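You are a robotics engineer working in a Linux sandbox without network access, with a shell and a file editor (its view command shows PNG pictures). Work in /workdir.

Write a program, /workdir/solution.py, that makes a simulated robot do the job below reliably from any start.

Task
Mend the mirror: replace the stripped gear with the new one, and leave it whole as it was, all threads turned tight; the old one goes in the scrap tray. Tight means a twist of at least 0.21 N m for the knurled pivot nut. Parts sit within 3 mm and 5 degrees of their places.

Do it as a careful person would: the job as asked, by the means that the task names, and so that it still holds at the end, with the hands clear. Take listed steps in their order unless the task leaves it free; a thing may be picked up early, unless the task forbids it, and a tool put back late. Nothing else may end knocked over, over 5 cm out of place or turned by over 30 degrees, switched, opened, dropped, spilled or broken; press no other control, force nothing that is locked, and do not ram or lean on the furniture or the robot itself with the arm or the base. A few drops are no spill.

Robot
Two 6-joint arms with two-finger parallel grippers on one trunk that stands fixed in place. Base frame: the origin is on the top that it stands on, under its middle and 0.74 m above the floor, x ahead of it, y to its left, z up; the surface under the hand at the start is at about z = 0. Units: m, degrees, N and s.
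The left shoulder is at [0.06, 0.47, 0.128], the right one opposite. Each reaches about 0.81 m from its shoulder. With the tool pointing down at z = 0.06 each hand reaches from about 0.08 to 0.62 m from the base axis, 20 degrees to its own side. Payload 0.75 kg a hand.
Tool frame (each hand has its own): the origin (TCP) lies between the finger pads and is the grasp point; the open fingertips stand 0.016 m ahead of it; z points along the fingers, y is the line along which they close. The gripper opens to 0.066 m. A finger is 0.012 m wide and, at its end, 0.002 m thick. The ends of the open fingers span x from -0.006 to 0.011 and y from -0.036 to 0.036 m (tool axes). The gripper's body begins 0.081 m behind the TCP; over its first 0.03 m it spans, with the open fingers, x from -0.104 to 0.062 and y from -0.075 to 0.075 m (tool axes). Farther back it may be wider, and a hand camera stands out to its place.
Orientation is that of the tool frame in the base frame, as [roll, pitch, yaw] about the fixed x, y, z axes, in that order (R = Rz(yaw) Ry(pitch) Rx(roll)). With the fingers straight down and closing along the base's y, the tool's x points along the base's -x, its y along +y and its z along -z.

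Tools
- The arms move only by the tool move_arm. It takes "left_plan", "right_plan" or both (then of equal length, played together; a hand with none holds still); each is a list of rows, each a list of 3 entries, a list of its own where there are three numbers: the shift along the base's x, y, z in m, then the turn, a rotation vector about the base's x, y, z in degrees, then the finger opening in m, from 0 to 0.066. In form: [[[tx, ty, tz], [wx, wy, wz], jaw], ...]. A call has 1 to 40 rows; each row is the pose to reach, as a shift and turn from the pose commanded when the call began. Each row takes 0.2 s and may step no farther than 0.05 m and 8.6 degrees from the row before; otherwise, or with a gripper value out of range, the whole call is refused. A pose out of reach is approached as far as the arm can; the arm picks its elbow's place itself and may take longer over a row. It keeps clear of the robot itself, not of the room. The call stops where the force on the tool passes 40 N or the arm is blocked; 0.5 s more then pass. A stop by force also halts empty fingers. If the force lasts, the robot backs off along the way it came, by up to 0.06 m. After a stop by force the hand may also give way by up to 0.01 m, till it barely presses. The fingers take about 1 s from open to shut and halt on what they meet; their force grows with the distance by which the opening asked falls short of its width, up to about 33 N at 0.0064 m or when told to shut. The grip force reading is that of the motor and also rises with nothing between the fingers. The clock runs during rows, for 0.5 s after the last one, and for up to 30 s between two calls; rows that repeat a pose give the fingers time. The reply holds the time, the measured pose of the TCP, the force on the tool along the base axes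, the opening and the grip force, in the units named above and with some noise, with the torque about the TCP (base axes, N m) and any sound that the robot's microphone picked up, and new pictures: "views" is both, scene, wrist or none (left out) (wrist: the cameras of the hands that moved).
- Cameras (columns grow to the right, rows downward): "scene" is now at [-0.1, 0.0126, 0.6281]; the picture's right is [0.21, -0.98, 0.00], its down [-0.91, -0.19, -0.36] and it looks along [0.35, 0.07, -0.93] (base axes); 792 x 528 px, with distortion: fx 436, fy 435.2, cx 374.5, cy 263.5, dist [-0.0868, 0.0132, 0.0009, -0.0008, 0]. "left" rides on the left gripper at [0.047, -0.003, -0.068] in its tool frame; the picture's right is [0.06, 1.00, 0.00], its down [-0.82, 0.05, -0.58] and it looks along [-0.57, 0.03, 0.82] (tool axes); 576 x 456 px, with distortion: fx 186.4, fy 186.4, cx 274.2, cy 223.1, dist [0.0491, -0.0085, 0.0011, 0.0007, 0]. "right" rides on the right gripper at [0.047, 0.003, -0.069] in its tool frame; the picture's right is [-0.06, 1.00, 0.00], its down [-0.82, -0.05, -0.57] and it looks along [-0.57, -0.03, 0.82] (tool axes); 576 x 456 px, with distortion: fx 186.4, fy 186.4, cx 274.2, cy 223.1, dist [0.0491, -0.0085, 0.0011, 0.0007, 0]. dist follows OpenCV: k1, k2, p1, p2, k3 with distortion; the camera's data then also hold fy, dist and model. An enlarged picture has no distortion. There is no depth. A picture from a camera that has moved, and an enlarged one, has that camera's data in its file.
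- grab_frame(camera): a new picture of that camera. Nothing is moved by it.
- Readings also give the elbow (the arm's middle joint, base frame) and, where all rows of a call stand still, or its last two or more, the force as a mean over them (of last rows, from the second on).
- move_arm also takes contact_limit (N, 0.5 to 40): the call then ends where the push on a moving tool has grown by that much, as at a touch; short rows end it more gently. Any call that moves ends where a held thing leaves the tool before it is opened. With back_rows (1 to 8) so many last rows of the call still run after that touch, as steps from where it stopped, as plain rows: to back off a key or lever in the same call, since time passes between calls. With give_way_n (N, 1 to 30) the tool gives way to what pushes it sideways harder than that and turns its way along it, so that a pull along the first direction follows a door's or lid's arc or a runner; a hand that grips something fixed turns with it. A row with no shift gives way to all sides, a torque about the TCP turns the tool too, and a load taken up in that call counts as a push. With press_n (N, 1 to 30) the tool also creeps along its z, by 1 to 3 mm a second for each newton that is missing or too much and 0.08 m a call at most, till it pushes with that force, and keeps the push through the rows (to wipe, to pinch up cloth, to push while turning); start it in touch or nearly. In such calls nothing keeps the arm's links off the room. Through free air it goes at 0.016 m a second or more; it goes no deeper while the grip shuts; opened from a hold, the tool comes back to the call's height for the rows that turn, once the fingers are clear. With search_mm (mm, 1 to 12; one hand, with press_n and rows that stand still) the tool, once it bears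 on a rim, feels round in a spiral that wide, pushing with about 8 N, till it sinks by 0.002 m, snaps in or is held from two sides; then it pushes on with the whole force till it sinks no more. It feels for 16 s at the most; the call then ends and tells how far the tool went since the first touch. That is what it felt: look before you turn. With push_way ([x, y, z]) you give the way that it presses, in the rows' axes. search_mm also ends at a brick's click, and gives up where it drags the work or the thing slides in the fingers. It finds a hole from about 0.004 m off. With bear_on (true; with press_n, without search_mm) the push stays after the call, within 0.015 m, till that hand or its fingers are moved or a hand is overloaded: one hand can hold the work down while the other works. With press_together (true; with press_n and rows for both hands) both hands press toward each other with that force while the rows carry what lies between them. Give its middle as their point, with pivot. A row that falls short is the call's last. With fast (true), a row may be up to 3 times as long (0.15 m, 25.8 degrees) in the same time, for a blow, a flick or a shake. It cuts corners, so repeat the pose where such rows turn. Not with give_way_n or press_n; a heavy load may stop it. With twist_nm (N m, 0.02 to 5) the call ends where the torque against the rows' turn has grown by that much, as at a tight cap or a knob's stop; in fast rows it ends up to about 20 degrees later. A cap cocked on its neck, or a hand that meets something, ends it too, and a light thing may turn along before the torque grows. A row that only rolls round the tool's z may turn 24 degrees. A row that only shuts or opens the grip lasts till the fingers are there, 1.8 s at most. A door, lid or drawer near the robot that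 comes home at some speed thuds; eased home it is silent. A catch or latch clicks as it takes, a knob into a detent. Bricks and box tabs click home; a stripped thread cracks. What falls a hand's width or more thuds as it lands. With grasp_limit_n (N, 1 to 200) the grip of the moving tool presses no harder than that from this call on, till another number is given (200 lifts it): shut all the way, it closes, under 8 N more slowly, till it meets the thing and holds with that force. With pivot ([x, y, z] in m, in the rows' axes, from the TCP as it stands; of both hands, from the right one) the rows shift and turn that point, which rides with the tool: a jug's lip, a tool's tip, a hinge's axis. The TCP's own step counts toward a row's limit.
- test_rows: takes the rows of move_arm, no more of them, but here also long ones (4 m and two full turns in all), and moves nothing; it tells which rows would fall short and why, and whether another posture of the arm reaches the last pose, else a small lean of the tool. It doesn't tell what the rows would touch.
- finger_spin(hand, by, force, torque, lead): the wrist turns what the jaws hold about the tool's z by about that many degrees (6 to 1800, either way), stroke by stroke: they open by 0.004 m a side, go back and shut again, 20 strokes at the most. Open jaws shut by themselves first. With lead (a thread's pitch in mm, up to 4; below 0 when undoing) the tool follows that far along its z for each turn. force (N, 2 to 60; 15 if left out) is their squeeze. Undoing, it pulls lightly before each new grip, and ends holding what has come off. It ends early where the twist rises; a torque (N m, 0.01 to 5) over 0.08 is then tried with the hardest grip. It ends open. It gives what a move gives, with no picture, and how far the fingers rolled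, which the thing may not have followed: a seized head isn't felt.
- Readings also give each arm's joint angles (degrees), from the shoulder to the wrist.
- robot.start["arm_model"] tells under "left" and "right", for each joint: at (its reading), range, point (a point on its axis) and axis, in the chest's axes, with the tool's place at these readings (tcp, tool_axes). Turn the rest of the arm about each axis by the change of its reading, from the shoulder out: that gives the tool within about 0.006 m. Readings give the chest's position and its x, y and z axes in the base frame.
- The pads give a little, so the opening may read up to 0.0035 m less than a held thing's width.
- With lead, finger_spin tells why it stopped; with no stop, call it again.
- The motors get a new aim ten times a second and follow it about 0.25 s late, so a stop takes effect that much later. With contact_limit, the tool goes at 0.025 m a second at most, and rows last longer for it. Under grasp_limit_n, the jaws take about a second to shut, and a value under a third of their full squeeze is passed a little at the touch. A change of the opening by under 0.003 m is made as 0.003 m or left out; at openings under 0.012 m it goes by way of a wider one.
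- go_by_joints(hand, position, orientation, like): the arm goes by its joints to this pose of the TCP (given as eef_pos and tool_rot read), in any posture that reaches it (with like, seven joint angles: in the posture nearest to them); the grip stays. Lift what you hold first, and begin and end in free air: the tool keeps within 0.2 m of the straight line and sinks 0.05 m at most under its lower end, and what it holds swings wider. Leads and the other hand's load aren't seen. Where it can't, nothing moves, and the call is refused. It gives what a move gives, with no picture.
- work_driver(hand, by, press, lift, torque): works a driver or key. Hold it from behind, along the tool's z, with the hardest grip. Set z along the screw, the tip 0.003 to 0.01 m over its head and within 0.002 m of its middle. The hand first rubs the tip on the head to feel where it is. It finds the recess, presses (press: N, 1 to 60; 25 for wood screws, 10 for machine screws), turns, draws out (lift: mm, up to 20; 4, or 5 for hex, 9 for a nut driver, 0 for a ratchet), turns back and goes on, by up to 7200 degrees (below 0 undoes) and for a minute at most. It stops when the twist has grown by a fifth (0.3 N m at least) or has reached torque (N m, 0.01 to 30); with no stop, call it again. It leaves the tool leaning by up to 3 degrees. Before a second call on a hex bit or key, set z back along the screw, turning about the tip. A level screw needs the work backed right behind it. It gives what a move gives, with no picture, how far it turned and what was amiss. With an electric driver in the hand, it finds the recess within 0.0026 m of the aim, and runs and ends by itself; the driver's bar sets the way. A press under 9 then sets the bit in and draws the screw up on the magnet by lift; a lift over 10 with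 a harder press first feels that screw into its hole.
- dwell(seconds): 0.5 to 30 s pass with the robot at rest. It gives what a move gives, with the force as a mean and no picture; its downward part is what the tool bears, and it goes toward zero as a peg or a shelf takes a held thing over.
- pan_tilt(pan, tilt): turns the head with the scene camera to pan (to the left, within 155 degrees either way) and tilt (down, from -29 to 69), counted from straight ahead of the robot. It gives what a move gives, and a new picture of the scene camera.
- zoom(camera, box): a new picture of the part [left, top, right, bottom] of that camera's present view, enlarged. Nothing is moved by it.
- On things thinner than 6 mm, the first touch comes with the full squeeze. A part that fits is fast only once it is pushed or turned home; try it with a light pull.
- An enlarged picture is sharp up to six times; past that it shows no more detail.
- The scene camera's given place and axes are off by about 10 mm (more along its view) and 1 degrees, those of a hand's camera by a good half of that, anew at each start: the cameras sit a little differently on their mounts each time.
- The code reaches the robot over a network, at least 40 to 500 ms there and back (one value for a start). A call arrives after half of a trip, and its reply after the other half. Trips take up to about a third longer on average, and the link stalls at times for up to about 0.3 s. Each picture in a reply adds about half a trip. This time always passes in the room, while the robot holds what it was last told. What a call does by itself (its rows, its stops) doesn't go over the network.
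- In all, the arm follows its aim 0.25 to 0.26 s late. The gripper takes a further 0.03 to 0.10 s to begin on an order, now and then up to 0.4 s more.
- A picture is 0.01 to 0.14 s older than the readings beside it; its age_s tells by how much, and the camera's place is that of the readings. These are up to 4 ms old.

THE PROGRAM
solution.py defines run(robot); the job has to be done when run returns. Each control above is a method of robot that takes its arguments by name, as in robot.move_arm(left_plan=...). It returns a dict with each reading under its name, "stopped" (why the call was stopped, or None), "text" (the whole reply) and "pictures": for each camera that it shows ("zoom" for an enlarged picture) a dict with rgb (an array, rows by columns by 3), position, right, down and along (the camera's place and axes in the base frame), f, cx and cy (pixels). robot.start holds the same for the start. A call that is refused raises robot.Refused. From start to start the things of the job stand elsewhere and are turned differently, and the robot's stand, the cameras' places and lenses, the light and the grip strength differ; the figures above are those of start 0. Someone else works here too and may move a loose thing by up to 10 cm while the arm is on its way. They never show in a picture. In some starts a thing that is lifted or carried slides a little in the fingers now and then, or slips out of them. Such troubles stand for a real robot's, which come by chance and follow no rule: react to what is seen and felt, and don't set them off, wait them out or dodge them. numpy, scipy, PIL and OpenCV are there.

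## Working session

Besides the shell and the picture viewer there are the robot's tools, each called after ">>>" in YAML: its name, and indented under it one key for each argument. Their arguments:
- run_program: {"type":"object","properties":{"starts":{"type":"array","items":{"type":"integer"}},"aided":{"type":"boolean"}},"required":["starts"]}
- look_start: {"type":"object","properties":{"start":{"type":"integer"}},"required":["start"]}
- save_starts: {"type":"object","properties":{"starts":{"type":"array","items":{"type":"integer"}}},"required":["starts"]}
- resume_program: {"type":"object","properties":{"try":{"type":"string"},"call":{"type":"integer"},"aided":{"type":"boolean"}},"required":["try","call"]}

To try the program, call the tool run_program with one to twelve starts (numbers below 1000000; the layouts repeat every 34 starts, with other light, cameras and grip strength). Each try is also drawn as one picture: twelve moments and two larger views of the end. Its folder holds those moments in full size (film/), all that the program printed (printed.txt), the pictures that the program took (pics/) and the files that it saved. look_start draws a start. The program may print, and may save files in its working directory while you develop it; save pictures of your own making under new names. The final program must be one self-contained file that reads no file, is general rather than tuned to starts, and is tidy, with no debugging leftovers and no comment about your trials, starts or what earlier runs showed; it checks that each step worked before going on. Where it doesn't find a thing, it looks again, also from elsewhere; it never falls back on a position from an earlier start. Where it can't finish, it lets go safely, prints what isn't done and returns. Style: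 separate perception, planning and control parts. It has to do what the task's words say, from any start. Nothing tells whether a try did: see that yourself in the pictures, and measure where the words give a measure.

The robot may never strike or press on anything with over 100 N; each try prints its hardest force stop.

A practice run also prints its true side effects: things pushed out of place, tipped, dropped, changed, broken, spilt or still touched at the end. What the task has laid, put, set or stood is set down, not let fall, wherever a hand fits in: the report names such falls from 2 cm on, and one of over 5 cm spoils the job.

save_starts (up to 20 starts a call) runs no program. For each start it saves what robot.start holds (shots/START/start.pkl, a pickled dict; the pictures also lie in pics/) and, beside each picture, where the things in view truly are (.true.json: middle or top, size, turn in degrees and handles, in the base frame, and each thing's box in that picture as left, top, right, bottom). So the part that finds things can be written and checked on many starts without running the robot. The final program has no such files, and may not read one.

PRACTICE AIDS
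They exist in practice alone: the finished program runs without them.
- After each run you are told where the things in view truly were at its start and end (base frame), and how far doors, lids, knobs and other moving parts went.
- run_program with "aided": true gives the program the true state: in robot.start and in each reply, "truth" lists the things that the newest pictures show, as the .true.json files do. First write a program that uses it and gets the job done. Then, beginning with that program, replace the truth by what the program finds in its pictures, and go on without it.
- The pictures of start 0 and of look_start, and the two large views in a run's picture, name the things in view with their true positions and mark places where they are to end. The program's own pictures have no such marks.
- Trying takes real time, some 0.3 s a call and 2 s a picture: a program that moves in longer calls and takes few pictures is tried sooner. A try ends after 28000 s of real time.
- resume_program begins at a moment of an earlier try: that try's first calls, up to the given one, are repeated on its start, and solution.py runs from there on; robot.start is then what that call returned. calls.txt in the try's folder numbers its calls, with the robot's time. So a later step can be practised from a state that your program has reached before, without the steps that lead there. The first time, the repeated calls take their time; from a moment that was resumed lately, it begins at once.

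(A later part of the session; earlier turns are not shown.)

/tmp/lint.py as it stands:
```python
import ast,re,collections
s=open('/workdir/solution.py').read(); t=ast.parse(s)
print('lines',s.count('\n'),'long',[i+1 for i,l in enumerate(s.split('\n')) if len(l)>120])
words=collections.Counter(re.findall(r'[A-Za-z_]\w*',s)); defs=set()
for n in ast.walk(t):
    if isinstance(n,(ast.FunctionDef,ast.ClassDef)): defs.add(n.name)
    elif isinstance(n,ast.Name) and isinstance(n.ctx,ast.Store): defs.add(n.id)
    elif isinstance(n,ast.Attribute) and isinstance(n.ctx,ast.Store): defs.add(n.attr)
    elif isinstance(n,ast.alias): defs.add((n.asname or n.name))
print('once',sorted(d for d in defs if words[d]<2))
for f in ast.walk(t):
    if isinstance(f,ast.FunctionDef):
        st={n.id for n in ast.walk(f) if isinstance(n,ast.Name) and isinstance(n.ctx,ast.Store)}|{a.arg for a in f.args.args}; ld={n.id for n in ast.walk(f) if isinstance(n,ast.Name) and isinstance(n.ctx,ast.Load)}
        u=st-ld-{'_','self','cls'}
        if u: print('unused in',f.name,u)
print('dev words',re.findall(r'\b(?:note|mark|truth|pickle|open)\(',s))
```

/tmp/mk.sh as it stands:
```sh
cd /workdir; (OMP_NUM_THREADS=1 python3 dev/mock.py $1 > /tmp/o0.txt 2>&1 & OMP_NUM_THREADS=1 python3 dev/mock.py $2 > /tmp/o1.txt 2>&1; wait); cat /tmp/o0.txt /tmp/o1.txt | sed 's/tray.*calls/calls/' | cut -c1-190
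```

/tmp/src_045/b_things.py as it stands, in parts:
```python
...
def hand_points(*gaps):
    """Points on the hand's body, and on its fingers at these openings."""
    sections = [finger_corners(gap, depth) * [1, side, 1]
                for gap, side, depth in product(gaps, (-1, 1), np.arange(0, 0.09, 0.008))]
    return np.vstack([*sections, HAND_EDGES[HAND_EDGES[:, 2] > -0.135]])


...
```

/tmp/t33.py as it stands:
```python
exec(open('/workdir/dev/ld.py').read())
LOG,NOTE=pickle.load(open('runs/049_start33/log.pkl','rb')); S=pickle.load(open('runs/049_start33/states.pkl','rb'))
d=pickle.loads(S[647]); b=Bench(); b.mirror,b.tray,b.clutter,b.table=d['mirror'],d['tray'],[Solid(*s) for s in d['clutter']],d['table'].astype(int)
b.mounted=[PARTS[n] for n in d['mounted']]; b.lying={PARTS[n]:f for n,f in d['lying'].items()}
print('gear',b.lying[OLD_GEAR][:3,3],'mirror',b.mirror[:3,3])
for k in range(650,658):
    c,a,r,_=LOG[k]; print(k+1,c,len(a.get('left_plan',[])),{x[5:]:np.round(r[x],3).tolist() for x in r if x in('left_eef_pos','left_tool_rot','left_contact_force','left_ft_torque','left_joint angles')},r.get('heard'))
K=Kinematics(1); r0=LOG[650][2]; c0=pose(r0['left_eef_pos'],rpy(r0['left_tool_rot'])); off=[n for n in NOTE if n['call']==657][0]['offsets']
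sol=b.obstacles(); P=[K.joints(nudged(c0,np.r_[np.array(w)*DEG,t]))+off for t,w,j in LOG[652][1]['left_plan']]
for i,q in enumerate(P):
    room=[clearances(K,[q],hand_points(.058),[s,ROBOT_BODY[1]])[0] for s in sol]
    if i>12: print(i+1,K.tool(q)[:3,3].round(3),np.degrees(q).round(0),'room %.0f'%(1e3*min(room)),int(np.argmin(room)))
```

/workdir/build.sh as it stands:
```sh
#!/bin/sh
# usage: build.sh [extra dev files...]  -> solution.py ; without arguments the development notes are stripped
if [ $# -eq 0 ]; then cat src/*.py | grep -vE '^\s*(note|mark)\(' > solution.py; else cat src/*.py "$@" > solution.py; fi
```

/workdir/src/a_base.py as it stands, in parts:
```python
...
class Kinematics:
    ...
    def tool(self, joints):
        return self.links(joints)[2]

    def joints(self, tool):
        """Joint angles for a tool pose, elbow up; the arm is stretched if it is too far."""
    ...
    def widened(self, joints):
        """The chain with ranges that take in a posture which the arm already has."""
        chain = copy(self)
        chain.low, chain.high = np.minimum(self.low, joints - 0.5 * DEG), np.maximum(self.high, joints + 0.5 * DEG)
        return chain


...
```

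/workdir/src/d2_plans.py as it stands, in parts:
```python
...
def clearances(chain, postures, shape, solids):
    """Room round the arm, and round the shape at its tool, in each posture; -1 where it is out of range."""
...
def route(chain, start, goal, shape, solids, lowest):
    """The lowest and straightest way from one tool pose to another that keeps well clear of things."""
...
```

```bash
cd /workdir && cat src/f2_porter.py src/f3_fitter.py
```

```text
class Porter:
    """Moves parts about on the table."""

    def __init__(self, bench, lookout):
        self.bench, self.lookout = bench, lookout

    def set_down(self, hand, tool):
        """Stand the load where it is at this pose of the tool, and draw the hand away."""
        part = hand.load
        hand.line_to(raised(tool, 0.022))
        hand.settle(raised(tool, 0.012), 0.002, 1)
        height = hand.feel_down(raised(tool, -0.024)) - 0.024
        note("rest", part.name, height)
        if not -0.018 < height < 0.010:
            self.bench.shunned.append(tool[:3, 3] * [1, 1, 0])
            raise Trouble(f"the {part.name} found no flat place to stand on")
        hand.relax()
        self.bench.lying[part] = self.bench.standing(part, hand.let_go(part.parting))
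        hand.rise(part.height + 0.015)

    def choose_parking(self, hand, taker, manner, or_anywhere):
        """The tool's pose at which to let go of the load. Spots that have failed are shunned while others are left."""
        bench, part = self.bench, hand.load
        plan = partial(plan_parking, bench, hand.chain, part, hand.grip)
        for _ in range(4):
            choice = plan(taker and taker.chain, manner)
            if choice.room < GOOD_ROOM and or_anywhere:
                choice = plan()
            elif choice.room < GOOD_ROOM and part is OLD_GEAR and taker and COVER in bench.mounted:
                on_cover = plan_handover_on_cover(bench, hand.chain, part, hand.grip, taker.chain)
                choice = ranked([choice, on_cover])[0]
            if hand.first_in_reach([choice], LEAST_ROOM, 0.04) is not None:
                return choice.tool
            if choice.room > LEAST_ROOM:
                bench.shunned.append(choice.tool[:3, 3] * [1, 1, 0])
            elif bench.shunned:
                bench.shunned.clear()
            else:
                break
        raise Trouble(f"there is no room on the table for the {part.name}")

    def park(self, hand, taker=None, manner=SQUARELY, or_anywhere=False):
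        """Stand the load on bare table, where this hand or another can take it again."""
        self.lookout.look_round()
        tool = self.choose_parking(hand, taker, manner, or_anywhere)
        frame = tool @ hand.grip
        hand.travel(lifted(hand.chain, tool, tool[2, 3] + 0.04))
        hand.see_load()
        self.set_down(hand, frame @ inverse(hand.grip))

    def choose_grasp(self, part, ways):
        """The first of these ways, each a hand, its manner and the room wanted, to give a grasp of a part."""
        bench = self.bench
        for hand, manner, least_room in ways:
            hand.jaw = part.opening
            grasps = plan_grasps(hand.chain, part, bench.lying[part], bench.obstacles(part), manner)
            tool = hand.first_in_reach([grasp for grasp in grasps if not hand.was_balked_at(grasp.tool)], least_room)
            if tool is not None:
                return hand, manner, tool
        bench.lose(part)
        raise Trouble(f"no hand can get at the {part.name}")

    def aim_at(self, hand, part, tool, within):
        """Look at a part that the hand is on its way to; returns the tool's pose for it as it lies now."""
        bench, known = self.bench, self.bench.lying[part]
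        fit = find_part(hand.see(known, part.body.half[0] + within, part.height), part, known, within)
        note("find", part.name, fit, known)
        if fit.support < 0.58 * part.likeness:
            bench.lose(part)
            raise Trouble(f"the {part.name} is not where it was")
        bench.lying[part], change = fit.frame, difference(fit.frame, known)
        if is_upright(known) and part is not COVER:
            tool = shifted(tool, change[3:])
        elif length(change[:3]) < 30 * DEG:
            tool = fit.frame @ inverse(known) @ tool
        else:
            raise Trouble(f"the {part.name} lies another way round")
        if hand.room_at(tool, part) < 0.001:
            raise Trouble(f"the hand has no room at the {part.name}")
        return tool

    def pick_up(self, hand, part, tool):
        """Take a part from where it lies, looking at it twice on the way down to a pose of the tool."""
        bench, back = self.bench, run_up(part, self.bench.lying[part], tool)
        self.lookout.calibrate(hand, at_post=False)
        hand.jaw = part.opening
        hand.travel(lifted(hand.chain, tool @ back, tool[2, 3] + 0.09))
        for within in (0.025, 0.008):
            tool = self.aim_at(hand, part, tool, within)
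            bottom, top = part.heights(bench.lying[part])
            hand.approach(raised(tool @ back, top + TIP_AHEAD + 0.012 - (tool @ back)[2, 3]), tool, 0.02)
        if back[2, 3]:
            hand.approach(tool @ back, tool)
        if hand.room_at(tool, part) < FAIR_ROOM and not back[2, 3]:
            hand.approach_by_feel(tool)
        else:
            hand.approach(tool, tool)
            hand.come_to(tool)
        frame = bench.lying[part]
        bench.lose(part)
        hand.close_on(part, frame if part is COVER or frame[:3, 2] @ tool[:3, 2] < 0 else frame @ part.flip)
        hand.rise(POST_TOP + 0.02 - bottom if bench.over_drive(frame) and bottom < POST_TOP else 0.025)
        hand.see_load()

    def take(self, hand, part, manner, enough_room=FAIR_ROOM):
        """Pick a part up in the way wanted, or else in any way; returns the hand that has it, and whether as wanted."""
        holds = [(hand, manner), (hand, LEANING), (hand.partner, LEANING), (hand, ANYHOW), (hand.partner, ANYHOW)]
        ways = [(*hold, room) for room in (FAIR_ROOM, LEAST_ROOM, 0.001) if room <= enough_room for hold in holds]
        carrier, its_manner, tool = self.choose_grasp(part, ways)
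        self.pick_up(carrier, part, tool)
        return carrier, carrier is hand and its_manner is manner

    def fetch(self, hand, part, manner=SQUARELY):
        """Get a part into this hand. Where it cannot be taken as it lies, things are first moved or turned over."""
        bench = self.bench
        if hand.partner.load is not None:
            self.park(hand.partner, hand, manner)
        blocker = find_blocker(bench, hand.chain, part)
        if blocker is not None:
            self.park(self.take(hand, blocker, LEANING)[0], hand)
        if part is COVER and plumb_axis(bench.lying[part])[0] != 2:
            self.lookout.view_end_of_cover(hand)
        for enough_room in (FAIR_ROOM, *[LEAST_ROOM] * 4):
            frame = bench.lying[part]
            carrier, as_wanted = self.take(hand, part, manner, enough_room)
            if as_wanted:
                return
            if is_upright(frame):
                bench.shunned.append(frame[:3, 3])
            self.park(carrier, hand, manner)
        raise Trouble(f"the {part.name} cannot be got into the {hand.name} hand")

    def tool_over_tray(self, hand):
        tool = hand.first_in_reach(plan_scrapping(self.bench, hand.chain, hand.load, hand.grip), 0.001)
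        if tool is None:
            raise Trouble("there is no room for the hand over the tray")
        return tool

    def lay_in_tray(self, hand):
        """Lay the load in the tray, which is looked at again from right above, and see that it lies there."""
        bench, part = self.bench, hand.load
        self.lookout.look_round()
        for _ in range(4):
            if bench.tray is None:
                break
            expected, tool = bench.tray, self.tool_over_tray(hand)
            hand.travel(lifted(hand.chain, tool, 0.12))
            if not self.lookout.note_tray(hand.look(past_load=True)):
                bench.tray = None
                hand.rest()
                self.lookout.look_round()
            elif length((bench.tray - expected)[:3, 3]) < 0.025:
                hand.see_load()
                tool = self.tool_over_tray(hand)
                hand.travel(raised(tool, 0.05))
                self.set_down(hand, tool)
                return self.check_in_tray(hand, part)
        raise Trouble("the scrap tray is not to be found")

    def check_in_tray(self, hand, part):
        bench = self.bench
        hand.rise(0.07)
        self.lookout.note_tray(hand.look())
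        bench.lose(part)
        guess = bench.last_seen[part]
        fit = find_part(hand.see(guess, part.radius + 0.025, part.height), part, guess, 0.025)
        note("in tray", fit, guess)
        if fit.support < 0.58 * part.likeness or not bench.in_tray(fit.frame):
            raise Trouble(f"the {part.name} is not to be seen in the tray")


class Fitter:
    """Works at the post with one hand."""

    PITCH = 0.00175
    NUT_FREE = 0.127
    NUT_OPENING = 0.042
    LIGHT_GRIP = 18
    AIMED_TWIST, LEAST_TWIST = 0.30, 0.235
    HOPS = [np.zeros(3)] + [about_z(angle) @ [0.002, 0, 0] for angle in np.array([0, 180, 60, 240, 120, 300]) * DEG]

    def __init__(self, hand, bench, lookout):
        self.hand, self.bench, self.lookout = hand, bench, lookout

    def frame_at(self, part, height):
        """A part's pose at a height on the post."""
        return self.bench.mirror @ raised(part.mounted, height - part.seat)

    @property
    def load_height(self):
        return (inverse(self.bench.mirror) @ self.hand.pose @ self.hand.grip)[2, 3]

    def sight(self, part):
        """Look down on the post with open fingers; returns the height at which the part shows on it, or None."""
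        self.hand.jaw = part.opening
        return height_on_post(self.lookout.sight_post(self.hand)[-1], self.bench.mirror, part)

    # ---- Taking parts off

    def take_off(self, part):
        hand, bench = self.hand, self.bench
        height = self.sight(part) or part.seat
        frame = self.frame_at(part, height)
        tool = frame @ tool_on(part, np.pi)
        hand.line_to(raised(tool, part.height - part.grip_height + 0.006), 0.015)
        hand.line_to(tool, 0.01)
        hand.come_to(tool)
        try:
            hand.close_on(part, frame)
        except Trouble:
            bench.lose(part)
            raise
        if part is NUT:
            self.unscrew(height, may_be_loose=NUT in bench.last_seen or height > NUT.seat)
        hand.rise(POST_TOP + 0.014 - self.load_height, 0.008)
        if self.load_height < POST_TOP:
            raise Trouble(f"the {part.name} sticks on the post")
        bench.mounted.remove(part)
        hand.see_load()

    def regrip_nut(self, roll, height, force):
        """Let go of the nut, turn the hand to a roll angle, and take the nut again."""
        hand, frame = self.hand, self.frame_at(NUT, height)
        if hand.load is not None:
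            hand.let_go(self.NUT_OPENING)
        hand.roll_to(roll)
        hand.settle(frame @ tool_on(NUT, heading_of(inverse(frame) @ hand.pose)))
        hand.close_on(NUT, frame, force)

    def nut_comes_up(self):
        """Whether the held nut follows a light pull."""
        hand, start = self.hand, self.hand.pose
        hand.line_to(raised(start, 0.006), 0.003, free=False)
        risen = hand.pose[2, 3] - start[2, 3]
        note("pull", risen, hand.push)
        if risen < 0.0035:
            hand.relax()
        return risen >= 0.0035

    def unscrew(self, height, may_be_loose):
        """Turn the held nut back, stroke by stroke, until it can be lifted."""
        hand = self.hand
        if may_be_loose and self.nut_comes_up():
            return
        low, high = plan_strokes(hand.chain, hand.pose, self.bench.obstacles(NUT))
        for _ in range(int(12 * 2 * np.pi / (high - low))):
            self.regrip_nut(high, height, hand.FULL_GRIP)
            hand.roll_to(low)
            if hand.twist > -0.22:
                height = min(self.NUT_FREE, height + (high - low) / (2 * np.pi) * self.PITCH)
            hand.grip = inverse(hand.pose) @ self.frame_at(NUT, height)
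            note("stroke", height, hand.twist, quiet=True)
            if (may_be_loose or height > self.NUT_FREE - 0.002) and self.nut_comes_up():
                return
        raise Trouble("the nut does not come off")

    # ---- Putting parts on

    def tool_for(self, height):
        """The tool's pose that has its load on the post at a height."""
        part, held = self.hand.load, inverse(self.hand.grip)
        heading = 0.0 if part is COVER else np.pi - heading_of(held)
        return self.frame_at(part, height) @ upright([0, 0, 0], heading) @ held

    def holds_squarely(self):
        """Whether the load sits in the fingers well enough to be put on."""
        part, held = self.hand.load, inverse(self.hand.grip)
        miss = difference(held, tool_on(part, heading_of(held)))
        slack = 1.0 if part is NUT else 2.0
        note("square", miss)
        centred = length(miss[3:5]) < 0.002 * slack and -0.0025 < miss[5] < 0.003 * slack
        return centred and tilt_of(held) < 4 * DEG * slack

    def bring_over_post(self):
        hand = self.hand
        if self.holds_squarely():
            hand.travel(self.tool_for(POST_TOP + 0.014))
            hand.see_load()
        if not self.holds_squarely():
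            raise Trouble(f"the {hand.load.name} sits askew in the fingers")

    def feed_down(self, start, end):
        """Lower the load over the post to a height, trying to the sides where it is held up."""
        hand, height = self.hand, start
        for hop in self.HOPS:
            above = shifted(self.tool_for(height), hop)
            hand.line_to(above, 0.012)
            hand.settle(above, 0.0005, 4)
            hand.feel_down(shifted(self.tool_for(end - 0.010), hop), hand.FIRM)
            note("fed", round(1e3 * (self.load_height - end), 1), hand.push, difference(hand.pose, self.tool_for(self.load_height)))
            if self.load_height < end + 0.0035:
                return
            height = self.load_height + 0.004
        raise Trouble(f"the {hand.load.name} does not go down the post")

    def put_on(self, part):
        hand, heard = self.hand, len(self.hand.link.sounds)
        if part is NUT:
            self.feed_down(POST_TOP + 0.004, self.NUT_FREE)
            self.screw_on()
        else:
            self.feed_down(0.078 if part is COVER else POST_TOP + 0.004, part.seat)
            hand.relax()
            self.bench.mounted.append(part)
        hand.let_go()
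        self.withdraw(part)
        if self.sight(part) != part.seat:
            raise Trouble(f"the {part.name} is not down on its seat")
        if part is COVER and "snap" not in hand.link.sounds[heard:]:
            self.press_cover()

    def withdraw(self, part):
        """Draw the open fingers up along the post, clear of a part on it."""
        hand = self.hand
        clear = self.frame_at(part, max(POST_TOP, part.seat + part.height) + 0.012)
        hand.line_to(clear @ tool_on(NUT, heading_of(inverse(clear) @ hand.pose)), 0.015)

    def screw_on(self):
        """Start the nut under a light push, run it down with a light grip, and tighten it.

        On the seated nut the light grip slips: the twist rises, or the hand strays from the post.
        """
        hand = self.hand
        low, high = plan_strokes(hand.chain, hand.pose, self.bench.obstacles())
        hand.roll_to(high)
        self.bench.mounted.append(NUT)
        height, idle = self.NUT_FREE, [0.04] * 3
        hand.relax()
        while height > NUT.seat - 3 * self.PITCH:
            self.regrip_nut(low, max(height, NUT.seat), self.LIGHT_GRIP)
            centred = hand.pose
            steps = 1 if height > NUT.seat + 2 * self.PITCH else int(np.ceil((high - low) / (44 * DEG)))
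            for _ in range(steps):
                hand.roll_by((high - low) / steps)
                height -= (high - low) / steps / (2 * np.pi) * self.PITCH
                note("run", height, hand.twist, length((hand.pose - centred)[:2, 3]))
                if hand.twist > np.median(idle) + 0.09 or length((hand.pose - centred)[:2, 3]) > 0.003:
                    if self.tighten(low, max(height, NUT.seat), np.median(idle)):
                        return
                    break
                idle.append(hand.twist)
        raise Trouble("the nut does not get tight")

    def tighten(self, roll, height, idle):
        """Turn the nut on in small steps with the full grip; returns whether it took the twist that makes it tight."""
        hand, peak, held = self.hand, 0.0, 0.0
        self.regrip_nut(roll, height, hand.FULL_GRIP)
        for step in range(16):
            hand.roll_by(2 * DEG)
            peak = max(peak, hand.twist - idle)
            if hand.twist - idle > self.LEAST_TWIST:
                held = max(held, hand.steady_twist() - idle)
            note("tighten", hand.twist - idle, held, float(idle))
            if held > self.AIMED_TWIST or (step > 2 and peak < 0.1):
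                break
        if held > self.LEAST_TWIST:
            print(f"The nut holds a twist of {held:.2f} N m.")
        return held > self.LEAST_TWIST

    def press_cover(self):
        """Press on the cover with the fingertips until it snaps home."""
        hand, heard = self.hand, len(self.hand.link.sounds)
        hand.jaw = 0.016
        for along in (0.004, 0.028, -0.020):
            top = self.frame_at(COVER, COVER.seat) @ hanging([along, 0, COVER.height + TIP_AHEAD], np.pi)
            hand.line_to(raised(top, 0.008))
            for depth in np.arange(0.0, 0.024, 0.002):
                hand.lower_to(raised(top, -depth))
                if "snap" in hand.link.sounds[heard:] or hand.push > 32:
                    break
            note("pressed", float(depth), hand.push)
            hand.line_to(raised(top, 0.008), 0.006)
            if "snap" in hand.link.sounds[heard:] and self.sight(COVER) == COVER.seat:
                return
        raise Trouble("the cover does not snap home")
```

```bash
cd /workdir && cat src/g_repair.py
```

```text
class Repair:
    """The steps of the repair. Each picks up from wherever a failed attempt has left things."""

    ATTEMPTS = 8

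    def __init__(self, robot):
        self.link, self.bench = Link(robot), Bench()
        self.hands = [Hand(self.link, name, self.bench) for name in ("left", "right")]
        self.hands[0].partner, self.hands[1].partner = self.hands[::-1]
        self.lookout = Lookout(self.link, self.bench, self.hands)
        self.porter = Porter(self.bench, self.lookout)
        self.fitter = None

    def steps(self):
        yield "look over the bench", self.get_ready
        for part in (COVER, NUT, SPRING, RING, OLD_GEAR):
            yield f"take off the {part.name}", partial(self.remove, part)
        for part in (NEW_GEAR, RING, SPRING, NUT, COVER):
            yield f"put on the {part.name}", partial(self.install, part)
        yield "lay the stripped gear in the scrap tray", self.scrap
        yield "clear the hands", self.stand_clear

    def get_ready(self):
        if self.fitter is None:
            for hand in self.hands:
                hand.calibrate_camera()
            self.lookout.survey()
            hand = min(self.hands, key=lambda hand: place(inverse(self.bench.mirror), hand.chain.shoulder)[0])
            self.fitter = Fitter(hand, self.bench, self.lookout)
        self.lookout.calibrate(self.fitter.hand, at_post=True)
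        if not self.lookout.search_table(NEW_GEAR):
            raise Trouble("the new gear is not to be found")

    def locate(self, part):
        """Make sure that a part's whereabouts are known; one that fell may have come down on the mirror."""
        bench = self.bench
        if part in bench.mounted or part in bench.lying or any(hand.load is part for hand in self.hands):
            return
        searches = [partial(self.lookout.search_mirror, self.fitter.hand), self.lookout.search_table]
        off_post = (bench.last_seen[part] - bench.mirror)[:3, 3]
        if length(off_post[:2]) > 0.06 + 0.6 * off_post[2]:
            searches.reverse()
        if not any(search(part) for search in searches):
            raise Trouble(f"the {part.name} is not to be found")

    def remove(self, part):
        hand, bench = self.fitter.hand, self.bench
        self.locate(part)
        if part in bench.mounted:
            self.fitter.take_off(part)
        elif part in bench.lying and bench.over_drive(bench.lying[part]):
            self.porter.fetch(hand, part, LEANING)
        if hand.load is part:
            self.porter.park(hand, self.scrapper if part is OLD_GEAR else None, LEANING, or_anywhere=True)

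    @property
    def scrapper(self):
        """The hand on the tray's side."""
        if self.bench.tray is None:
            return self.fitter.hand.partner
        return min(self.hands, key=lambda hand: length(hand.chain.shoulder - self.bench.tray[:3, 3]))

    def scrap(self):
        hand = self.scrapper
        self.locate(OLD_GEAR)
        if OLD_GEAR in self.bench.lying and self.bench.in_tray(self.bench.lying[OLD_GEAR]):
            return
        if hand.load is None:
            self.porter.fetch(hand, OLD_GEAR, LEANING)
        self.porter.lay_in_tray(hand)

    def install(self, part):
        hand, bench = self.fitter.hand, self.bench
        if hand.load is not None and not (hand.load is part and self.fitter.holds_squarely()):
            self.porter.park(hand, hand)
        for other in (COVER, part):
            self.locate(other)
        if part in bench.mounted:
            self.fitter.take_off(part)
        if hand.load is None:
            self.porter.fetch(hand, part)
        self.fitter.bring_over_post()
        self.fitter.put_on(part)

    def stand_clear(self):
        for hand in self.hands:
            hand.rest()

    def back_off(self):
        """Draw the hands straight up from whatever they were at; a part that is on the post stays there."""
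        for hand in self.hands:
            if not hand.resting:
                hand.anchor()
                if hand.load in self.bench.mounted:
                    hand.let_go()
                over_post = length((hand.pose - self.bench.mirror)[:2, 3]) < 0.05
                hand.rise(max(0.0, (0.22 if over_post else 0.12) - hand.pose[2, 3]))

    def attempt(self, step, attempts=ATTEMPTS):
        """Do a step, backing off and trying again after trouble or after a fit that broke down on a poor picture."""
        for attempt in range(attempts):
            try:
                if attempt and self.bench.mirror is not None:
                    self.back_off()
                return step()
            except (Trouble, ValueError, LookupError) as trouble:
                note("TROUBLE", trouble if isinstance(trouble, Trouble) else "EXC " + __import__("traceback").format_exc())
                print(f"Backing off: {trouble}.")
                last = trouble
        raise Trouble(last)

    def put_away(self, hand):
        if hand.load is not None:
            self.porter.park(hand)
        hand.rest()

    def give_up(self):
        """Set down what the hands hold, and take them out of the way."""
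        if self.bench.mirror is not None:
            for step in (self.back_off, *(partial(self.put_away, hand) for hand in self.hands)):
                with suppress(Trouble):
                    self.attempt(step, 3)

    def carry_out(self):
        steps = list(self.steps())
        for index, (name, step) in enumerate(steps):
            mark(self, name, index)
            try:
                self.attempt(step)
            except Trouble as trouble:
                self.give_up()
                print(f"Stopped: {trouble}. Not done: {'; '.join(name for name, _ in steps[index:])}.")
                return
        print("The mirror is mended, and the stripped gear lies in the scrap tray.")


def run(robot):
    Repair(robot).carry_out()
```

```bash
cd /workdir && cat >> /tmp/t33.py <<'E'
print('--- route now')
start=K.tool(K.joints(c0)+off); goal=K.tool(P[-1]); print(np.degrees(K.joints(start)).round(1))
path=route(K,start,goal,hand_points(.058),sol,.13); room=clearances(K.widened(path[0]),path,hand_points(.058),sol)
print(len(path),(1e3*room).round(0))
E
python /tmp/t33.py | tail -6; sh /tmp/mk.sh "0:17" "17:34" | awk '{print}' | cut -c1-150
```

```text
39 [ 0.266 -0.059  0.113] [-60.  50.  37. -24.  95. -82.] room 30 0
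40 [ 0.266 -0.059  0.113] [-60.  50.  37. -24.  95. -82.] room 30 0
--- route now
[-60.4  25.4  32.2  -0.9 123.9  89.3]
48 [30. 30. 30. 30. 30. 30. 30. 30. 30. 30. 30. 30. 30. 30. 30. 30. 30. 30. 30. 30. 30. 30. 30. 30. 30. 30. 30. 30. 30. 30. 30. 30. 30. 30. 30. 30. 30. 30. 30. 30. 30. 30. 30. 30.
 30. 30. 30. 30.]
0 OK  [0.14 0.1 ] calls 169 tests 3 rows 963 room -0 put on the new gea stroke 220 risk 6.2 edge 85 11s 
1 OK  [0.14 0.1 ] calls 169 tests 3 rows 1001 room 0 take off the strip stroke 220 risk 2.6 edge 105 10s 
2 OK  [0.14 0.  ] calls 186 tests 6 rows 1153 room -0 put on the new gea stroke 220 risk 0.7 edge 136 44s 
3 OK  [0.14 0.1 ] calls 169 tests 3 rows 965 room -0 put on the new gea stroke 220 risk 1.9 edge 105 12s 
4 OK  [0.14 0.1 ] calls 166 tests 0 rows 1028 room -0 put on the new gea stroke 220 risk 4.4 edge 105 14s 
5 OK  [ 0.16 -0.15] calls 170 tests 3 rows 1097 room -0 put on the new gea stroke 220 risk 10.4 edge 90 15s 
6 OK  [ 0.16 -0.1 ] calls 167 tests 1 rows 1018 room -0 put on the new gea stroke 220 risk 6.9 edge 90 11s 
7 OK  [0.14 0.1 ] calls 168 tests 2 rows 1055 room -0 put on the new gea stroke 220 risk 3.1 edge 93 21s 
8 OK  [0.14 0.1 ] calls 171 tests 5 rows 1024 room -0 put on the new gea stroke 220 risk 12.0 edge 45 27s 
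9 OK  [0.14 0.1 ] calls 190 tests 10 rows 1086 room -0 put on the new gea stroke 220 risk 4.9 edge 65 31s 
10 OK  [ 0.12 -0.05] calls 170 tests 4 rows 1004 room -0 put on the new gea stroke 190 risk 3.3 edge 83 16s 
11 OK  [ 0.22 -0.15] calls 170 tests 4 rows 1021 room -0 put on the new gea stroke 220 risk 5.9 edge 85 19s 
12 OK  [0.14 0.2 ] calls 186 tests 5 rows 1070 room -0 put on the new gea stroke 220 risk 5.2 edge 65 17s 
13 OK  [0.14 0.1 ] calls 169 tests 3 rows 1013 room -0 put on the new gea stroke 220 risk 6.2 edge 85 12s 
14 OK  [ 0.16 -0.1 ] calls 185 tests 5 rows 1097 room -0 put on the new gea stroke 220 risk 7.7 edge 21 13s 
15 OK  [0.14 0.  ] calls 170 tests 4 rows 1034 room -0 put on the new gea stroke 220 risk 3.1 edge 105 10s 
16 OK  [ 0.22 -0.15] calls 173 tests 7 rows 1002 room -0 put on the new gea stroke 220 risk 4.8 edge 85 20s 
17 OK  [ 0.16 -0.1 ] calls 173 tests 7 rows 1028 room -0 put on the new gea stroke 220 risk 4.3 edge 90 15s 
18 OK  [0.14 0.1 ] calls 237 tests 43 rows 1192 room -0 put on the new gea stroke 220 FELT risk 6.7 edge 65 37s 
19 OK  [ 0.16 -0.25] calls 169 tests 2 rows 1081 room -0 put on the new gea stroke 220 risk 14.2 edge 50 15s 
20 OK  [0.13 0.2 ] calls 166 tests 0 rows 988 room -0 put on the new gea stroke 220 risk 3.1 edge 85 13s 
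21 OK  [0.13 0.11] calls 168 tests 2 rows 995 room -0 put on the new gea stroke 220 risk 5.7 edge 85 14s 
22 OK  [0.13 0.2 ] calls 166 tests 0 rows 986 room 0 take off the strip stroke 220 risk 3.1 edge 85 13s 
23 OK  [0.15 0.11] calls 185 tests 5 rows 1101 room -0 put on the new gea stroke 220 risk 4.6 edge 85 38s 
24 OK  [ 0.16 -0.1 ] calls 169 tests 2 rows 1029 room -0 put on the new gea stroke 220 risk 4.8 edge 89 14s 
25 OK  [ 0.13 -0.21] calls 166 tests 0 rows 1024 room -0 put on the new gea stroke 220 risk 12.1 edge 53 16s 
26 OK  [0.14 0.11] calls 171 tests 5 rows 1023 room -0 put on the new gea stroke 220 risk 3.7 edge 93 17s 
27 OK  [0.13 0.2 ] calls 168 tests 2 rows 973 room -0 put on the new gea stroke 220 risk 1.8 edge 85 15s 
28 OK  [0.14 0.21] calls 188 tests 8 rows 1108 room -0 put on the new gea stroke 220 FELT risk 4.7 edge 44 29s 
29 OK  [0.14 0.21] calls 201 tests 7 rows 1167 room -0 put on the new gea stroke 220 FELT risk 11.9 edge 45 42s 
30 OK  [ 0.1  -0.15] calls 172 tests 6 rows 1001 room -0 take off the strip stroke 220 risk 10.2 edge 90 14s 
31 OK  [0.14 0.2 ] calls 184 tests 4 rows 1102 room 0 take off the strip stroke 220 risk 9.5 edge 65 20s 
32 OK  [0.13 0.2 ] calls 169 tests 3 rows 1099 room -0 put on the new gea stroke 220 risk 3.1 edge 85 14s 
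33 OK  [ 0.16 -0.  ] calls 169 tests 3 rows 1035 room -0 put on the new gea stroke 220 risk 7.2 edge 41 14s 
```

```bash
cd /workdir && ./build.sh && python /tmp/lint.py; awk 'length>120{print FILENAME": "FNR}' solution.py; grep -nE "note\(|mark\(|truth|open\(|pickle|TODO|debug" solution.py | grep -v "def note_\|note_t"; python -c "import ast;ast.parse(open('solution.py').read())"; wc -l solution.py; md5sum solution.py; rm -rf /tmp/src_050; cp -r src /tmp/src_050
```

```text
lines 2648 long []
once []
unused in board_outline {'eye'}
dev words []
2648 solution.py
ffba0a89b6da4976f901c9a00fb94ba0  solution.py
```

>>> run_program:
  starts: [246,247,248,249,250,251,252,253,254,255,265,271]
  aided: false

```text
start 246: the program ran to its end; ended at 747 s after 499 calls; force stops 0; side effects: none; picture: runs/050_start246/film.png
truly, at the start (base frame, m): new gear middle [0.046, 0.266, 0.008], turned 71.0 degrees; drive cover middle [0.135, 0.085, 0.101], turned -90.0 degrees; scrap top [0.254, -0.197, 0.004], turned -125.0 degrees; leaflet middle [0.365, 0.161, 0.133], turned -71.0 degrees; scrap tray middle [0.254, -0.197, 0.014], turned -125.0 degrees; parts box middle [0.635, -0.43, 0.035], turned -85.0 degrees
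truly, at the end (base frame, m): drive cover middle [0.135, 0.085, 0.101], turned -90.0 degrees; stripped gear middle [0.253, -0.199, 0.012], turned 162.0 degrees; scrap top [0.254, -0.197, 0.004], turned -125.0 degrees; leaflet middle [0.365, 0.161, 0.133], turned -71.0 degrees; scrap tray middle [0.254, -0.197, 0.014], turned -125.0 degrees; parts box middle [0.635, -0.43, 0.035], turned -85.0 degrees
The nut holds a twist of 0.31 N m.
The mirror is mended, and the stripped gear lies in the scrap tray.

start 247: the program ran to its end; ended at 802 s after 523 calls; force stops 0; side effects: none; picture: runs/050_start247/film.png
truly, at the start (base frame, m): new gear middle [0.202, 0.24, 0.008], turned -84.0 degrees; drive cover middle [0.135, 0.085, 0.101], turned -90.0 degrees; scrap top [0.077, -0.231, 0.004], turned -97.0 degrees; leaflet middle [0.368, 0.119, 0.133], turned -89.0 degrees; parts box middle [0.635, -0.43, 0.035], turned -85.0 degrees
truly, at the end (base frame, m): new gear middle [0.135, 0.101, 0.076], turned -63.0 degrees; drive cover middle [0.135, 0.085, 0.101], turned -90.0 degrees; stripped gear middle [0.069, -0.231, 0.012], turned 98.0 degrees; scrap top [0.077, -0.231, 0.004], turned -97.0 degrees; scrap tray middle [0.077, -0.231, 0.014], turned -97.0 degrees; leaflet middle [0.368, 0.119, 0.133], turned -89.0 degrees
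The nut holds a twist of 0.31 N m.
The mirror is mended, and the stripped gear lies in the scrap tray.

start 248: the program ran to its end; ended at 775 s after 513 calls; force stops 0; side effects: none; picture: runs/050_start248/film.png
truly, at the start (base frame, m): new gear middle [0.05, -0.22, 0.008], turned 73.0 degrees; drive cover middle [0.115, -0.035, 0.101], turned 90.0 degrees; scrap top [0.228, 0.267, 0.004], turned 109.0 degrees; scrap tray middle [0.228, 0.267, 0.014], turned 109.0 degrees
truly, at the end (base frame, m): drive cover middle [0.115, -0.035, 0.101], turned 90.0 degrees; stripped gear middle [0.223, 0.268, 0.012], turned 10.0 degrees; scrap top [0.228, 0.267, 0.004], turned 109.0 degrees; scrap tray middle [0.228, 0.267, 0.014], turned 109.0 degrees
Backing off: the pivot nut slipped from the fingers.
Backing off: the thrust ring is not where it was.
The nut holds a twist of 0.33 N m.
The mirror is mended, and the stripped gear lies in the scrap tray.

start 249: the program ran to its end; ended at 722 s after 512 calls; force stops 0; side effects: none; picture: runs/050_start249/film.png
truly, at the start (base frame, m): new gear middle [0.331, -0.145, 0.008], turned 112.0 degrees; drive cover middle [0.215, -0.135, 0.101], turned 90.0 degrees; scrap top [0.14, 0.223, 0.004], turned 59.0 degrees
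truly, at the end (base frame, m): drive cover middle [0.215, -0.135, 0.101], turned 90.0 degrees; stripped gear middle [0.135, 0.221, 0.012], turned -35.0 degrees; scrap top [0.14, 0.223, 0.004], turned 59.0 degrees; scrap tray middle [0.14, 0.223, 0.014], turned 59.0 degrees
The nut holds a twist of 0.33 N m.
The mirror is mended, and the stripped gear lies in the scrap tray.

start 250: the program ran to its end; ended at 735 s after 516 calls; force stops 0; side effects: none; picture: runs/050_start250/film.png
truly, at the start (base frame, m): new gear middle [0.046, 0.147, 0.008], turned -4.0 degrees; drive cover middle [0.135, 0.185, 0.101], turned -90.0 degrees; scrap top [0.141, -0.206, 0.004], turned -101.0 degrees; leaflet middle [0.467, 0.255, 0.133], turned -75.0 degrees; scrap tray middle [0.141, -0.206, 0.014], turned -101.0 degrees
truly, at the end (base frame, m): drive cover middle [0.135, 0.185, 0.101], turned -90.0 degrees; stripped gear middle [0.138, -0.208, 0.012], turned -35.0 degrees; scrap top [0.142, -0.206, 0.004], turned -101.0 degrees; leaflet middle [0.467, 0.255, 0.133], turned -75.0 degrees; scrap tray middle [0.142, -0.206, 0.014], turned -101.0 degrees
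The nut holds a twist of 0.31 N m.
The mirror is mended, and the stripped gear lies in the scrap tray.

start 251: the program ran to its end; ended at 786 s after 503 calls; force stops 0; side effects: none; picture: runs/050_start251/film.png
truly, at the start (base frame, m): new gear middle [0.072, 0.251, 0.008], turned -59.0 degrees; drive cover middle [0.135, 0.085, 0.101], turned -90.0 degrees; scrap top [0.127, -0.229, 0.004], turned -115.0 degrees; leaflet middle [0.43, 0.05, 0.133], turned -73.0 degrees; scrap tray middle [0.127, -0.229, 0.014], turned -115.0 degrees; parts box middle [0.635, -0.43, 0.035], turned -85.0 degrees
truly, at the end (base frame, m): new gear middle [0.135, 0.1, 0.076], turned -65.0 degrees; thrust ring middle [0.135, 0.1, 0.088], turned 17.0 degrees; pivot spring middle [0.135, 0.1, 0.105], turned -124.0 degrees; knurled pivot nut middle [0.135, 0.1, 0.124], turned 168.0 degrees; drive cover middle [0.135, 0.085, 0.101], turned -90.0 degrees; stripped gear middle [0.122, -0.242, 0.012], turned 127.0 degrees; scrap top [0.127, -0.228, 0.004], turned -115.0 degrees; scrap tray middle [0.127, -0.228, 0.014], turned -115.0 degrees
Backing off: the thrust ring slipped from the fingers.
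Backing off: the pivot spring is not where it was.
The nut holds a twist of 0.35 N m.
The mirror is mended, and the stripped gear lies in the scrap tray.

start 252: the program ran to its end; ended at 735 s after 509 calls; force stops 0; side effects: none; picture: runs/050_start252/film.png
truly, at the start (base frame, m): new gear middle [0.273, 0.048, 0.008], turned -29.0 degrees; drive cover middle [0.165, -0.085, 0.101], turned 90.0 degrees; scrap top [0.119, 0.241, 0.004], turned 66.0 degrees; scrap tray middle [0.119, 0.241, 0.014], turned 66.0 degrees
truly, at the end (base frame, m): drive cover middle [0.165, -0.085, 0.101], turned 90.0 degrees; stripped gear middle [0.129, 0.258, 0.012], turned -77.0 degrees; scrap top [0.119, 0.24, 0.004], turned 66.0 degrees; scrap tray middle [0.119, 0.24, 0.014], turned 66.0 degrees
The nut holds a twist of 0.34 N m.
The mirror is mended, and the stripped gear lies in the scrap tray.

start 253: the program ran to its end; ended at 825 s after 537 calls; force stops 0; side effects: none; picture: runs/050_start253/film.png
truly, at the start (base frame, m): new gear middle [0.201, 0.241, 0.008], turned 35.0 degrees; drive cover middle [0.135, -0.015, 0.101], turned -90.0 degrees; scrap top [0.068, -0.271, 0.004], turned -107.0 degrees; leaflet middle [0.428, -0.083, 0.133], turned -73.0 degrees; scrap tray middle [0.068, -0.271, 0.014], turned -107.0 degrees
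truly, at the end (base frame, m): new gear middle [0.135, 0.0, 0.076], turned 13.0 degrees; drive cover middle [0.135, -0.015, 0.101], turned -90.0 degrees; stripped gear middle [0.057, -0.305, 0.012], turned 10.0 degrees; scrap top [0.068, -0.271, 0.004], turned -107.0 degrees; scrap tray middle [0.068, -0.271, 0.014], turned -107.0 degrees; parts box middle [0.635, -0.53, 0.035], turned -85.0 degrees
The nut holds a twist of 0.30 N m.
The mirror is mended, and the stripped gear lies in the scrap tray.

start 254: the program ran to its end; ended at 744 s after 510 calls; force stops 0; side effects: none; picture: runs/050_start254/film.png
truly, at the start (base frame, m): new gear middle [0.252, -0.404, 0.008], turned 66.0 degrees; drive cover middle [0.215, -0.135, 0.101], turned 90.0 degrees; scrap top [0.141, 0.27, 0.004], turned 112.0 degrees; scrap tray middle [0.141, 0.27, 0.014], turned 112.0 degrees
truly, at the end (base frame, m): drive cover middle [0.215, -0.135, 0.101], turned 90.0 degrees; stripped gear middle [0.138, 0.27, 0.012], turned 166.0 degrees; scrap top [0.141, 0.27, 0.004], turned 112.0 degrees; scrap tray middle [0.141, 0.27, 0.014], turned 112.0 degrees
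The nut holds a twist of 0.35 N m.
The mirror is mended, and the stripped gear lies in the scrap tray.

start 255: the program ran to its end; ended at 766 s after 501 calls; force stops 0; side effects: none; picture: runs/050_start255/film.png
truly, at the start (base frame, m): new gear middle [0.288, -0.309, 0.008], turned 2.0 degrees; drive cover middle [0.165, -0.085, 0.101], turned 90.0 degrees; scrap top [0.06, 0.265, 0.004], turned 73.0 degrees
truly, at the end (base frame, m): drive cover middle [0.165, -0.085, 0.101], turned 90.0 degrees; stripped gear middle [0.057, 0.265, 0.012], turned 27.0 degrees; scrap top [0.06, 0.265, 0.004], turned 73.0 degrees; scrap tray middle [0.06, 0.265, 0.014], turned 73.0 degrees
The nut holds a twist of 0.34 N m.
The mirror is mended, and the stripped gear lies in the scrap tray.

start 265: the program ran to its end; ended at 850 s after 498 calls; force stops 0; side effects: none; picture: runs/050_start265/film.png
truly, at the start (base frame, m): new gear middle [0.225, 0.225, 0.008], turned -85.0 degrees; drive cover middle [0.135, 0.185, 0.101], turned -90.0 degrees; scrap top [0.173, -0.156, 0.004], turned -66.0 degrees; leaflet middle [0.403, 0.212, 0.133], turned -79.0 degrees
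truly, at the end (base frame, m): new gear middle [0.135, 0.2, 0.076], turned -170.0 degrees; drive cover middle [0.135, 0.185, 0.101], turned -90.0 degrees; stripped gear middle [0.178, -0.165, 0.012], turned -79.0 degrees; scrap top [0.173, -0.156, 0.004], turned -66.0 degrees; leaflet middle [0.403, 0.212, 0.133], turned -79.0 degrees; scrap tray middle [0.173, -0.156, 0.014], turned -66.0 degrees
The nut holds a twist of 0.32 N m.
The mirror is mended, and the stripped gear lies in the scrap tray.

start 271: the program ran to its end; ended at 723 s after 528 calls; force stops 0; side effects: none; picture: runs/050_start271/film.png
truly, at the start (base frame, m): new gear middle [0.172, -0.311, 0.008], turned 76.0 degrees; drive cover middle [0.165, 0.015, 0.101], turned 90.0 degrees; scrap top [0.3, 0.326, 0.004], turned 100.0 degrees; scrap tray middle [0.3, 0.326, 0.014], turned 100.0 degrees
truly, at the end (base frame, m): drive cover middle [0.165, 0.015, 0.101], turned 90.0 degrees; stripped gear middle [0.304, 0.321, 0.012], turned -17.0 degrees; scrap top [0.3, 0.326, 0.004], turned 100.0 degrees; scrap tray middle [0.3, 0.326, 0.014], turned 100.0 degrees
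The nut holds a twist of 0.39 N m.
The mirror is mended, and the stripped gear lies in the scrap tray.
```

```bash
cd /workdir && md5sum solution.py && ls runs/050_start246 runs/050_start246/film && python - <<'E'
import cv2
im=cv2.imread('/workdir/runs/050_start246/film.png'); print(im.shape)
E
for d in runs/050_start*; do echo "$d: $(cat $d/printed.txt | tr '\n' '|')"; done
```

```text
ffba0a89b6da4976f901c9a00fb94ba0  solution.py
runs/050_start246:
calls.txt
film
film.png
pics
printed.txt
solution.py

runs/050_start246/film:
00_0s.png
01_30s.png
02_65s.png
03_99s.png
04_143s.png
05_200s.png
06_267s.png
07_357s.png
08_491s.png
09_576s.png
10_674s.png
11_747s.png
(1000, 1280, 3)
runs/050_start246: The nut holds a twist of 0.31 N m.|The mirror is mended, and the stripped gear lies in the scrap tray.|
runs/050_start247: The nut holds a twist of 0.31 N m.|The mirror is mended, and the stripped gear lies in the scrap tray.|
runs/050_start248: Backing off: the pivot nut slipped from the fingers.|Backing off: the thrust ring is not where it was.|The nut holds a twist of 0.33 N m.|The mirror is mended, and the stripped gear lies in the scrap tray.|
runs/050_start249: The nut holds a twist of 0.33 N m.|The mirror is mended, and the stripped gear lies in the scrap tray.|
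runs/050_start250: The nut holds a twist of 0.31 N m.|The mirror is mended, and the stripped gear lies in the scrap tray.|
runs/050_start251: Backing off: the thrust ring slipped from the fingers.|Backing off: the pivot spring is not where it was.|The nut holds a twist of 0.35 N m.|The mirror is mended, and the stripped gear lies in the scrap tray.|
runs/050_start252: The nut holds a twist of 0.34 N m.|The mirror is mended, and the stripped gear lies in the scrap tray.|
runs/050_start253: The nut holds a twist of 0.30 N m.|The mirror is mended, and the stripped gear lies in the scrap tray.|
runs/050_start254: The nut holds a twist of 0.35 N m.|The mirror is mended, and the stripped gear lies in the scrap tray.|
runs/050_start255: The nut holds a twist of 0.34 N m.|The mirror is mended, and the stripped gear lies in the scrap tray.|
runs/050_start265: The nut holds a twist of 0.32 N m.|The mirror is mended, and the stripped gear lies in the scrap tray.|
runs/050_start271: The nut holds a twist of 0.39 N m.|The mirror is mended, and the stripped gear lies in the scrap tray.|
```

View /workdir/runs/050_start248/film.png

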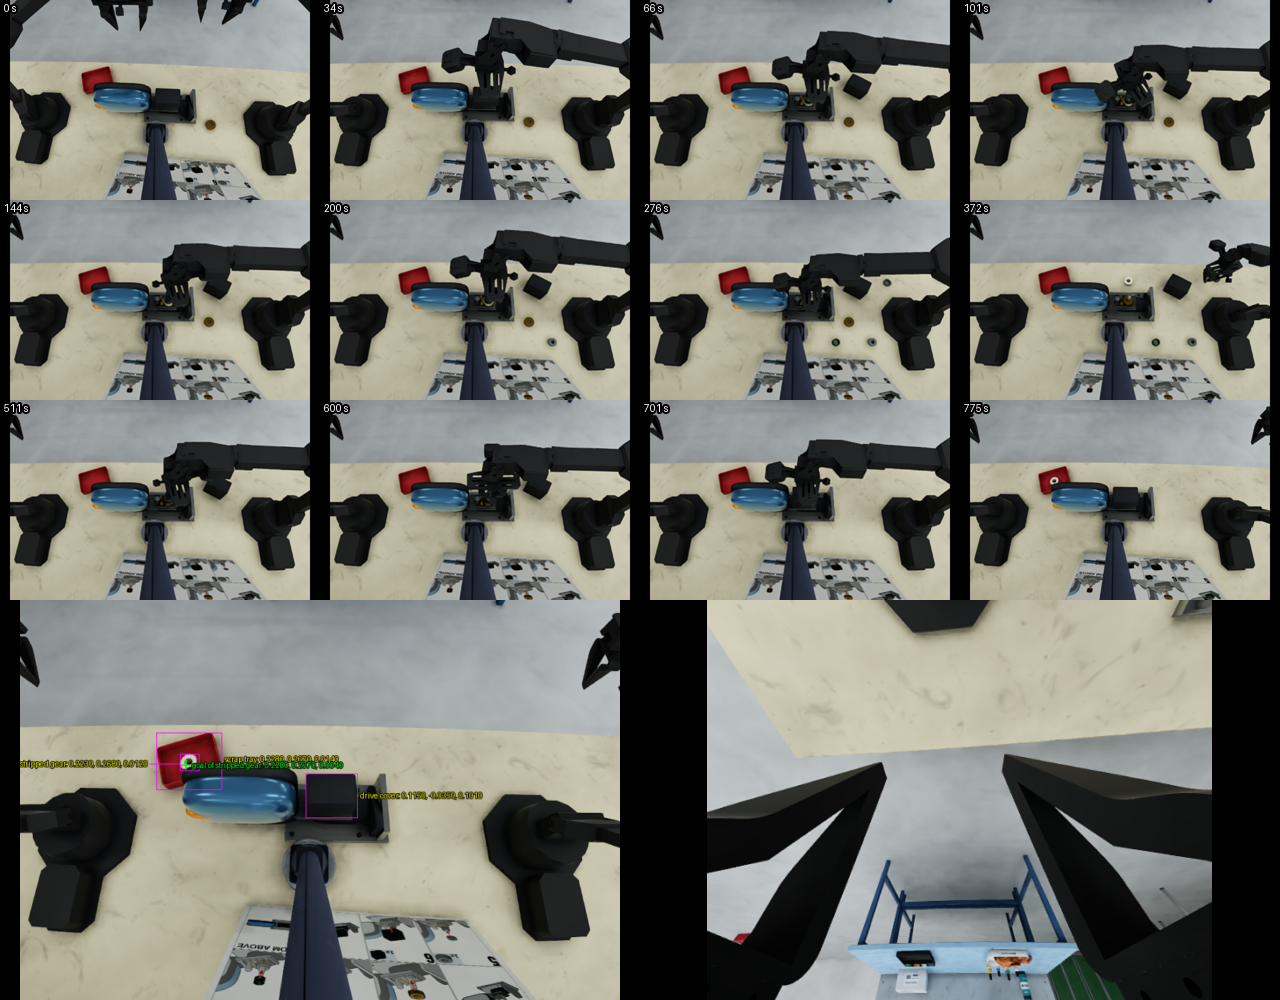

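```bash
cd /workdir && python - <<'E'
import cv2,glob,numpy as np
ims=[]
for d in sorted(glob.glob('runs/050_start*')):
    f=sorted(glob.glob(d+'/film/*.png'))[-1]; im=cv2.resize(cv2.imread(f),(480,320),interpolation=cv2.INTER_AREA)
    cv2.putText(im,d[-3:],(5,20),cv2.FONT_HERSHEY_SIMPLEX,.7,(0,255,255),2); ims.append(im)
cv2.imwrite('/tmp/end050.png',np.vstack([np.hstack(ims[i:i+3]) for i in range(0,12,3)]))
E
ls runs/050_start251/pics | grep png | wc -l; ls runs/050_start251/pics | grep png | tail -30 | tr '\n' ' '; grep -nE "zoom|grab_frame|pan_tilt|dwell" runs/050_start251/calls.txt | tail -40 | cut -d: -f2 | tr '\n' ';'
```

```text
82
309_zoom.png 311_left.png 312_zoom.png 314_zoom.png 316_zoom.png 324_zoom.png 326_zoom.png 357_zoom.png 358_zoom.png 360_zoom.png 363_zoom.png 370_zoom.png 372_zoom.png 476_zoom.png 477_zoom.png 479_zoom.png 482_zoom.png 487_zoom.png 489_zoom.png 509_zoom.png 517_zoom.png 520_zoom.png 522_zoom.png 524_zoom.png 532_zoom.png 533_scene.png 535_right.png 536_zoom.png 549_right.png 550_zoom.png 275 426.7 s zoom;277 430.5 s zoom;279 433.8 s zoom;286 443.9 s zoom;288 447.8 s zoom;318 479.9 s zoom;319 480.3 s zoom;321 484.6 s zoom;323 488.1 s zoom;330 498.3 s zoom;332 503.4 s zoom;413 637.9 s dwell;414 639.2 s dwell;415 640.4 s dwell;416 641.6 s dwell;419 644.8 s dwell;420 646.0 s dwell;421 647.2 s dwell;422 648.5 s dwell;424 650.6 s dwell;425 651.9 s dwell;426 653.1 s dwell;427 654.3 s dwell;431 661.6 s zoom;432 662.0 s zoom;434 665.5 s zoom;436 669.8 s zoom;441 678.3 s zoom;443 682.8 s zoom;462 706.0 s zoom;470 716.1 s zoom;473 727.7 s zoom;475 734.5 s zoom;477 737.9 s zoom;484 748.6 s zoom;485 750.1 s pan_tilt;487 761.2 s grab_frame;488 761.8 s zoom;501 780.9 s grab_frame;502 781.5 s zoom;
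```

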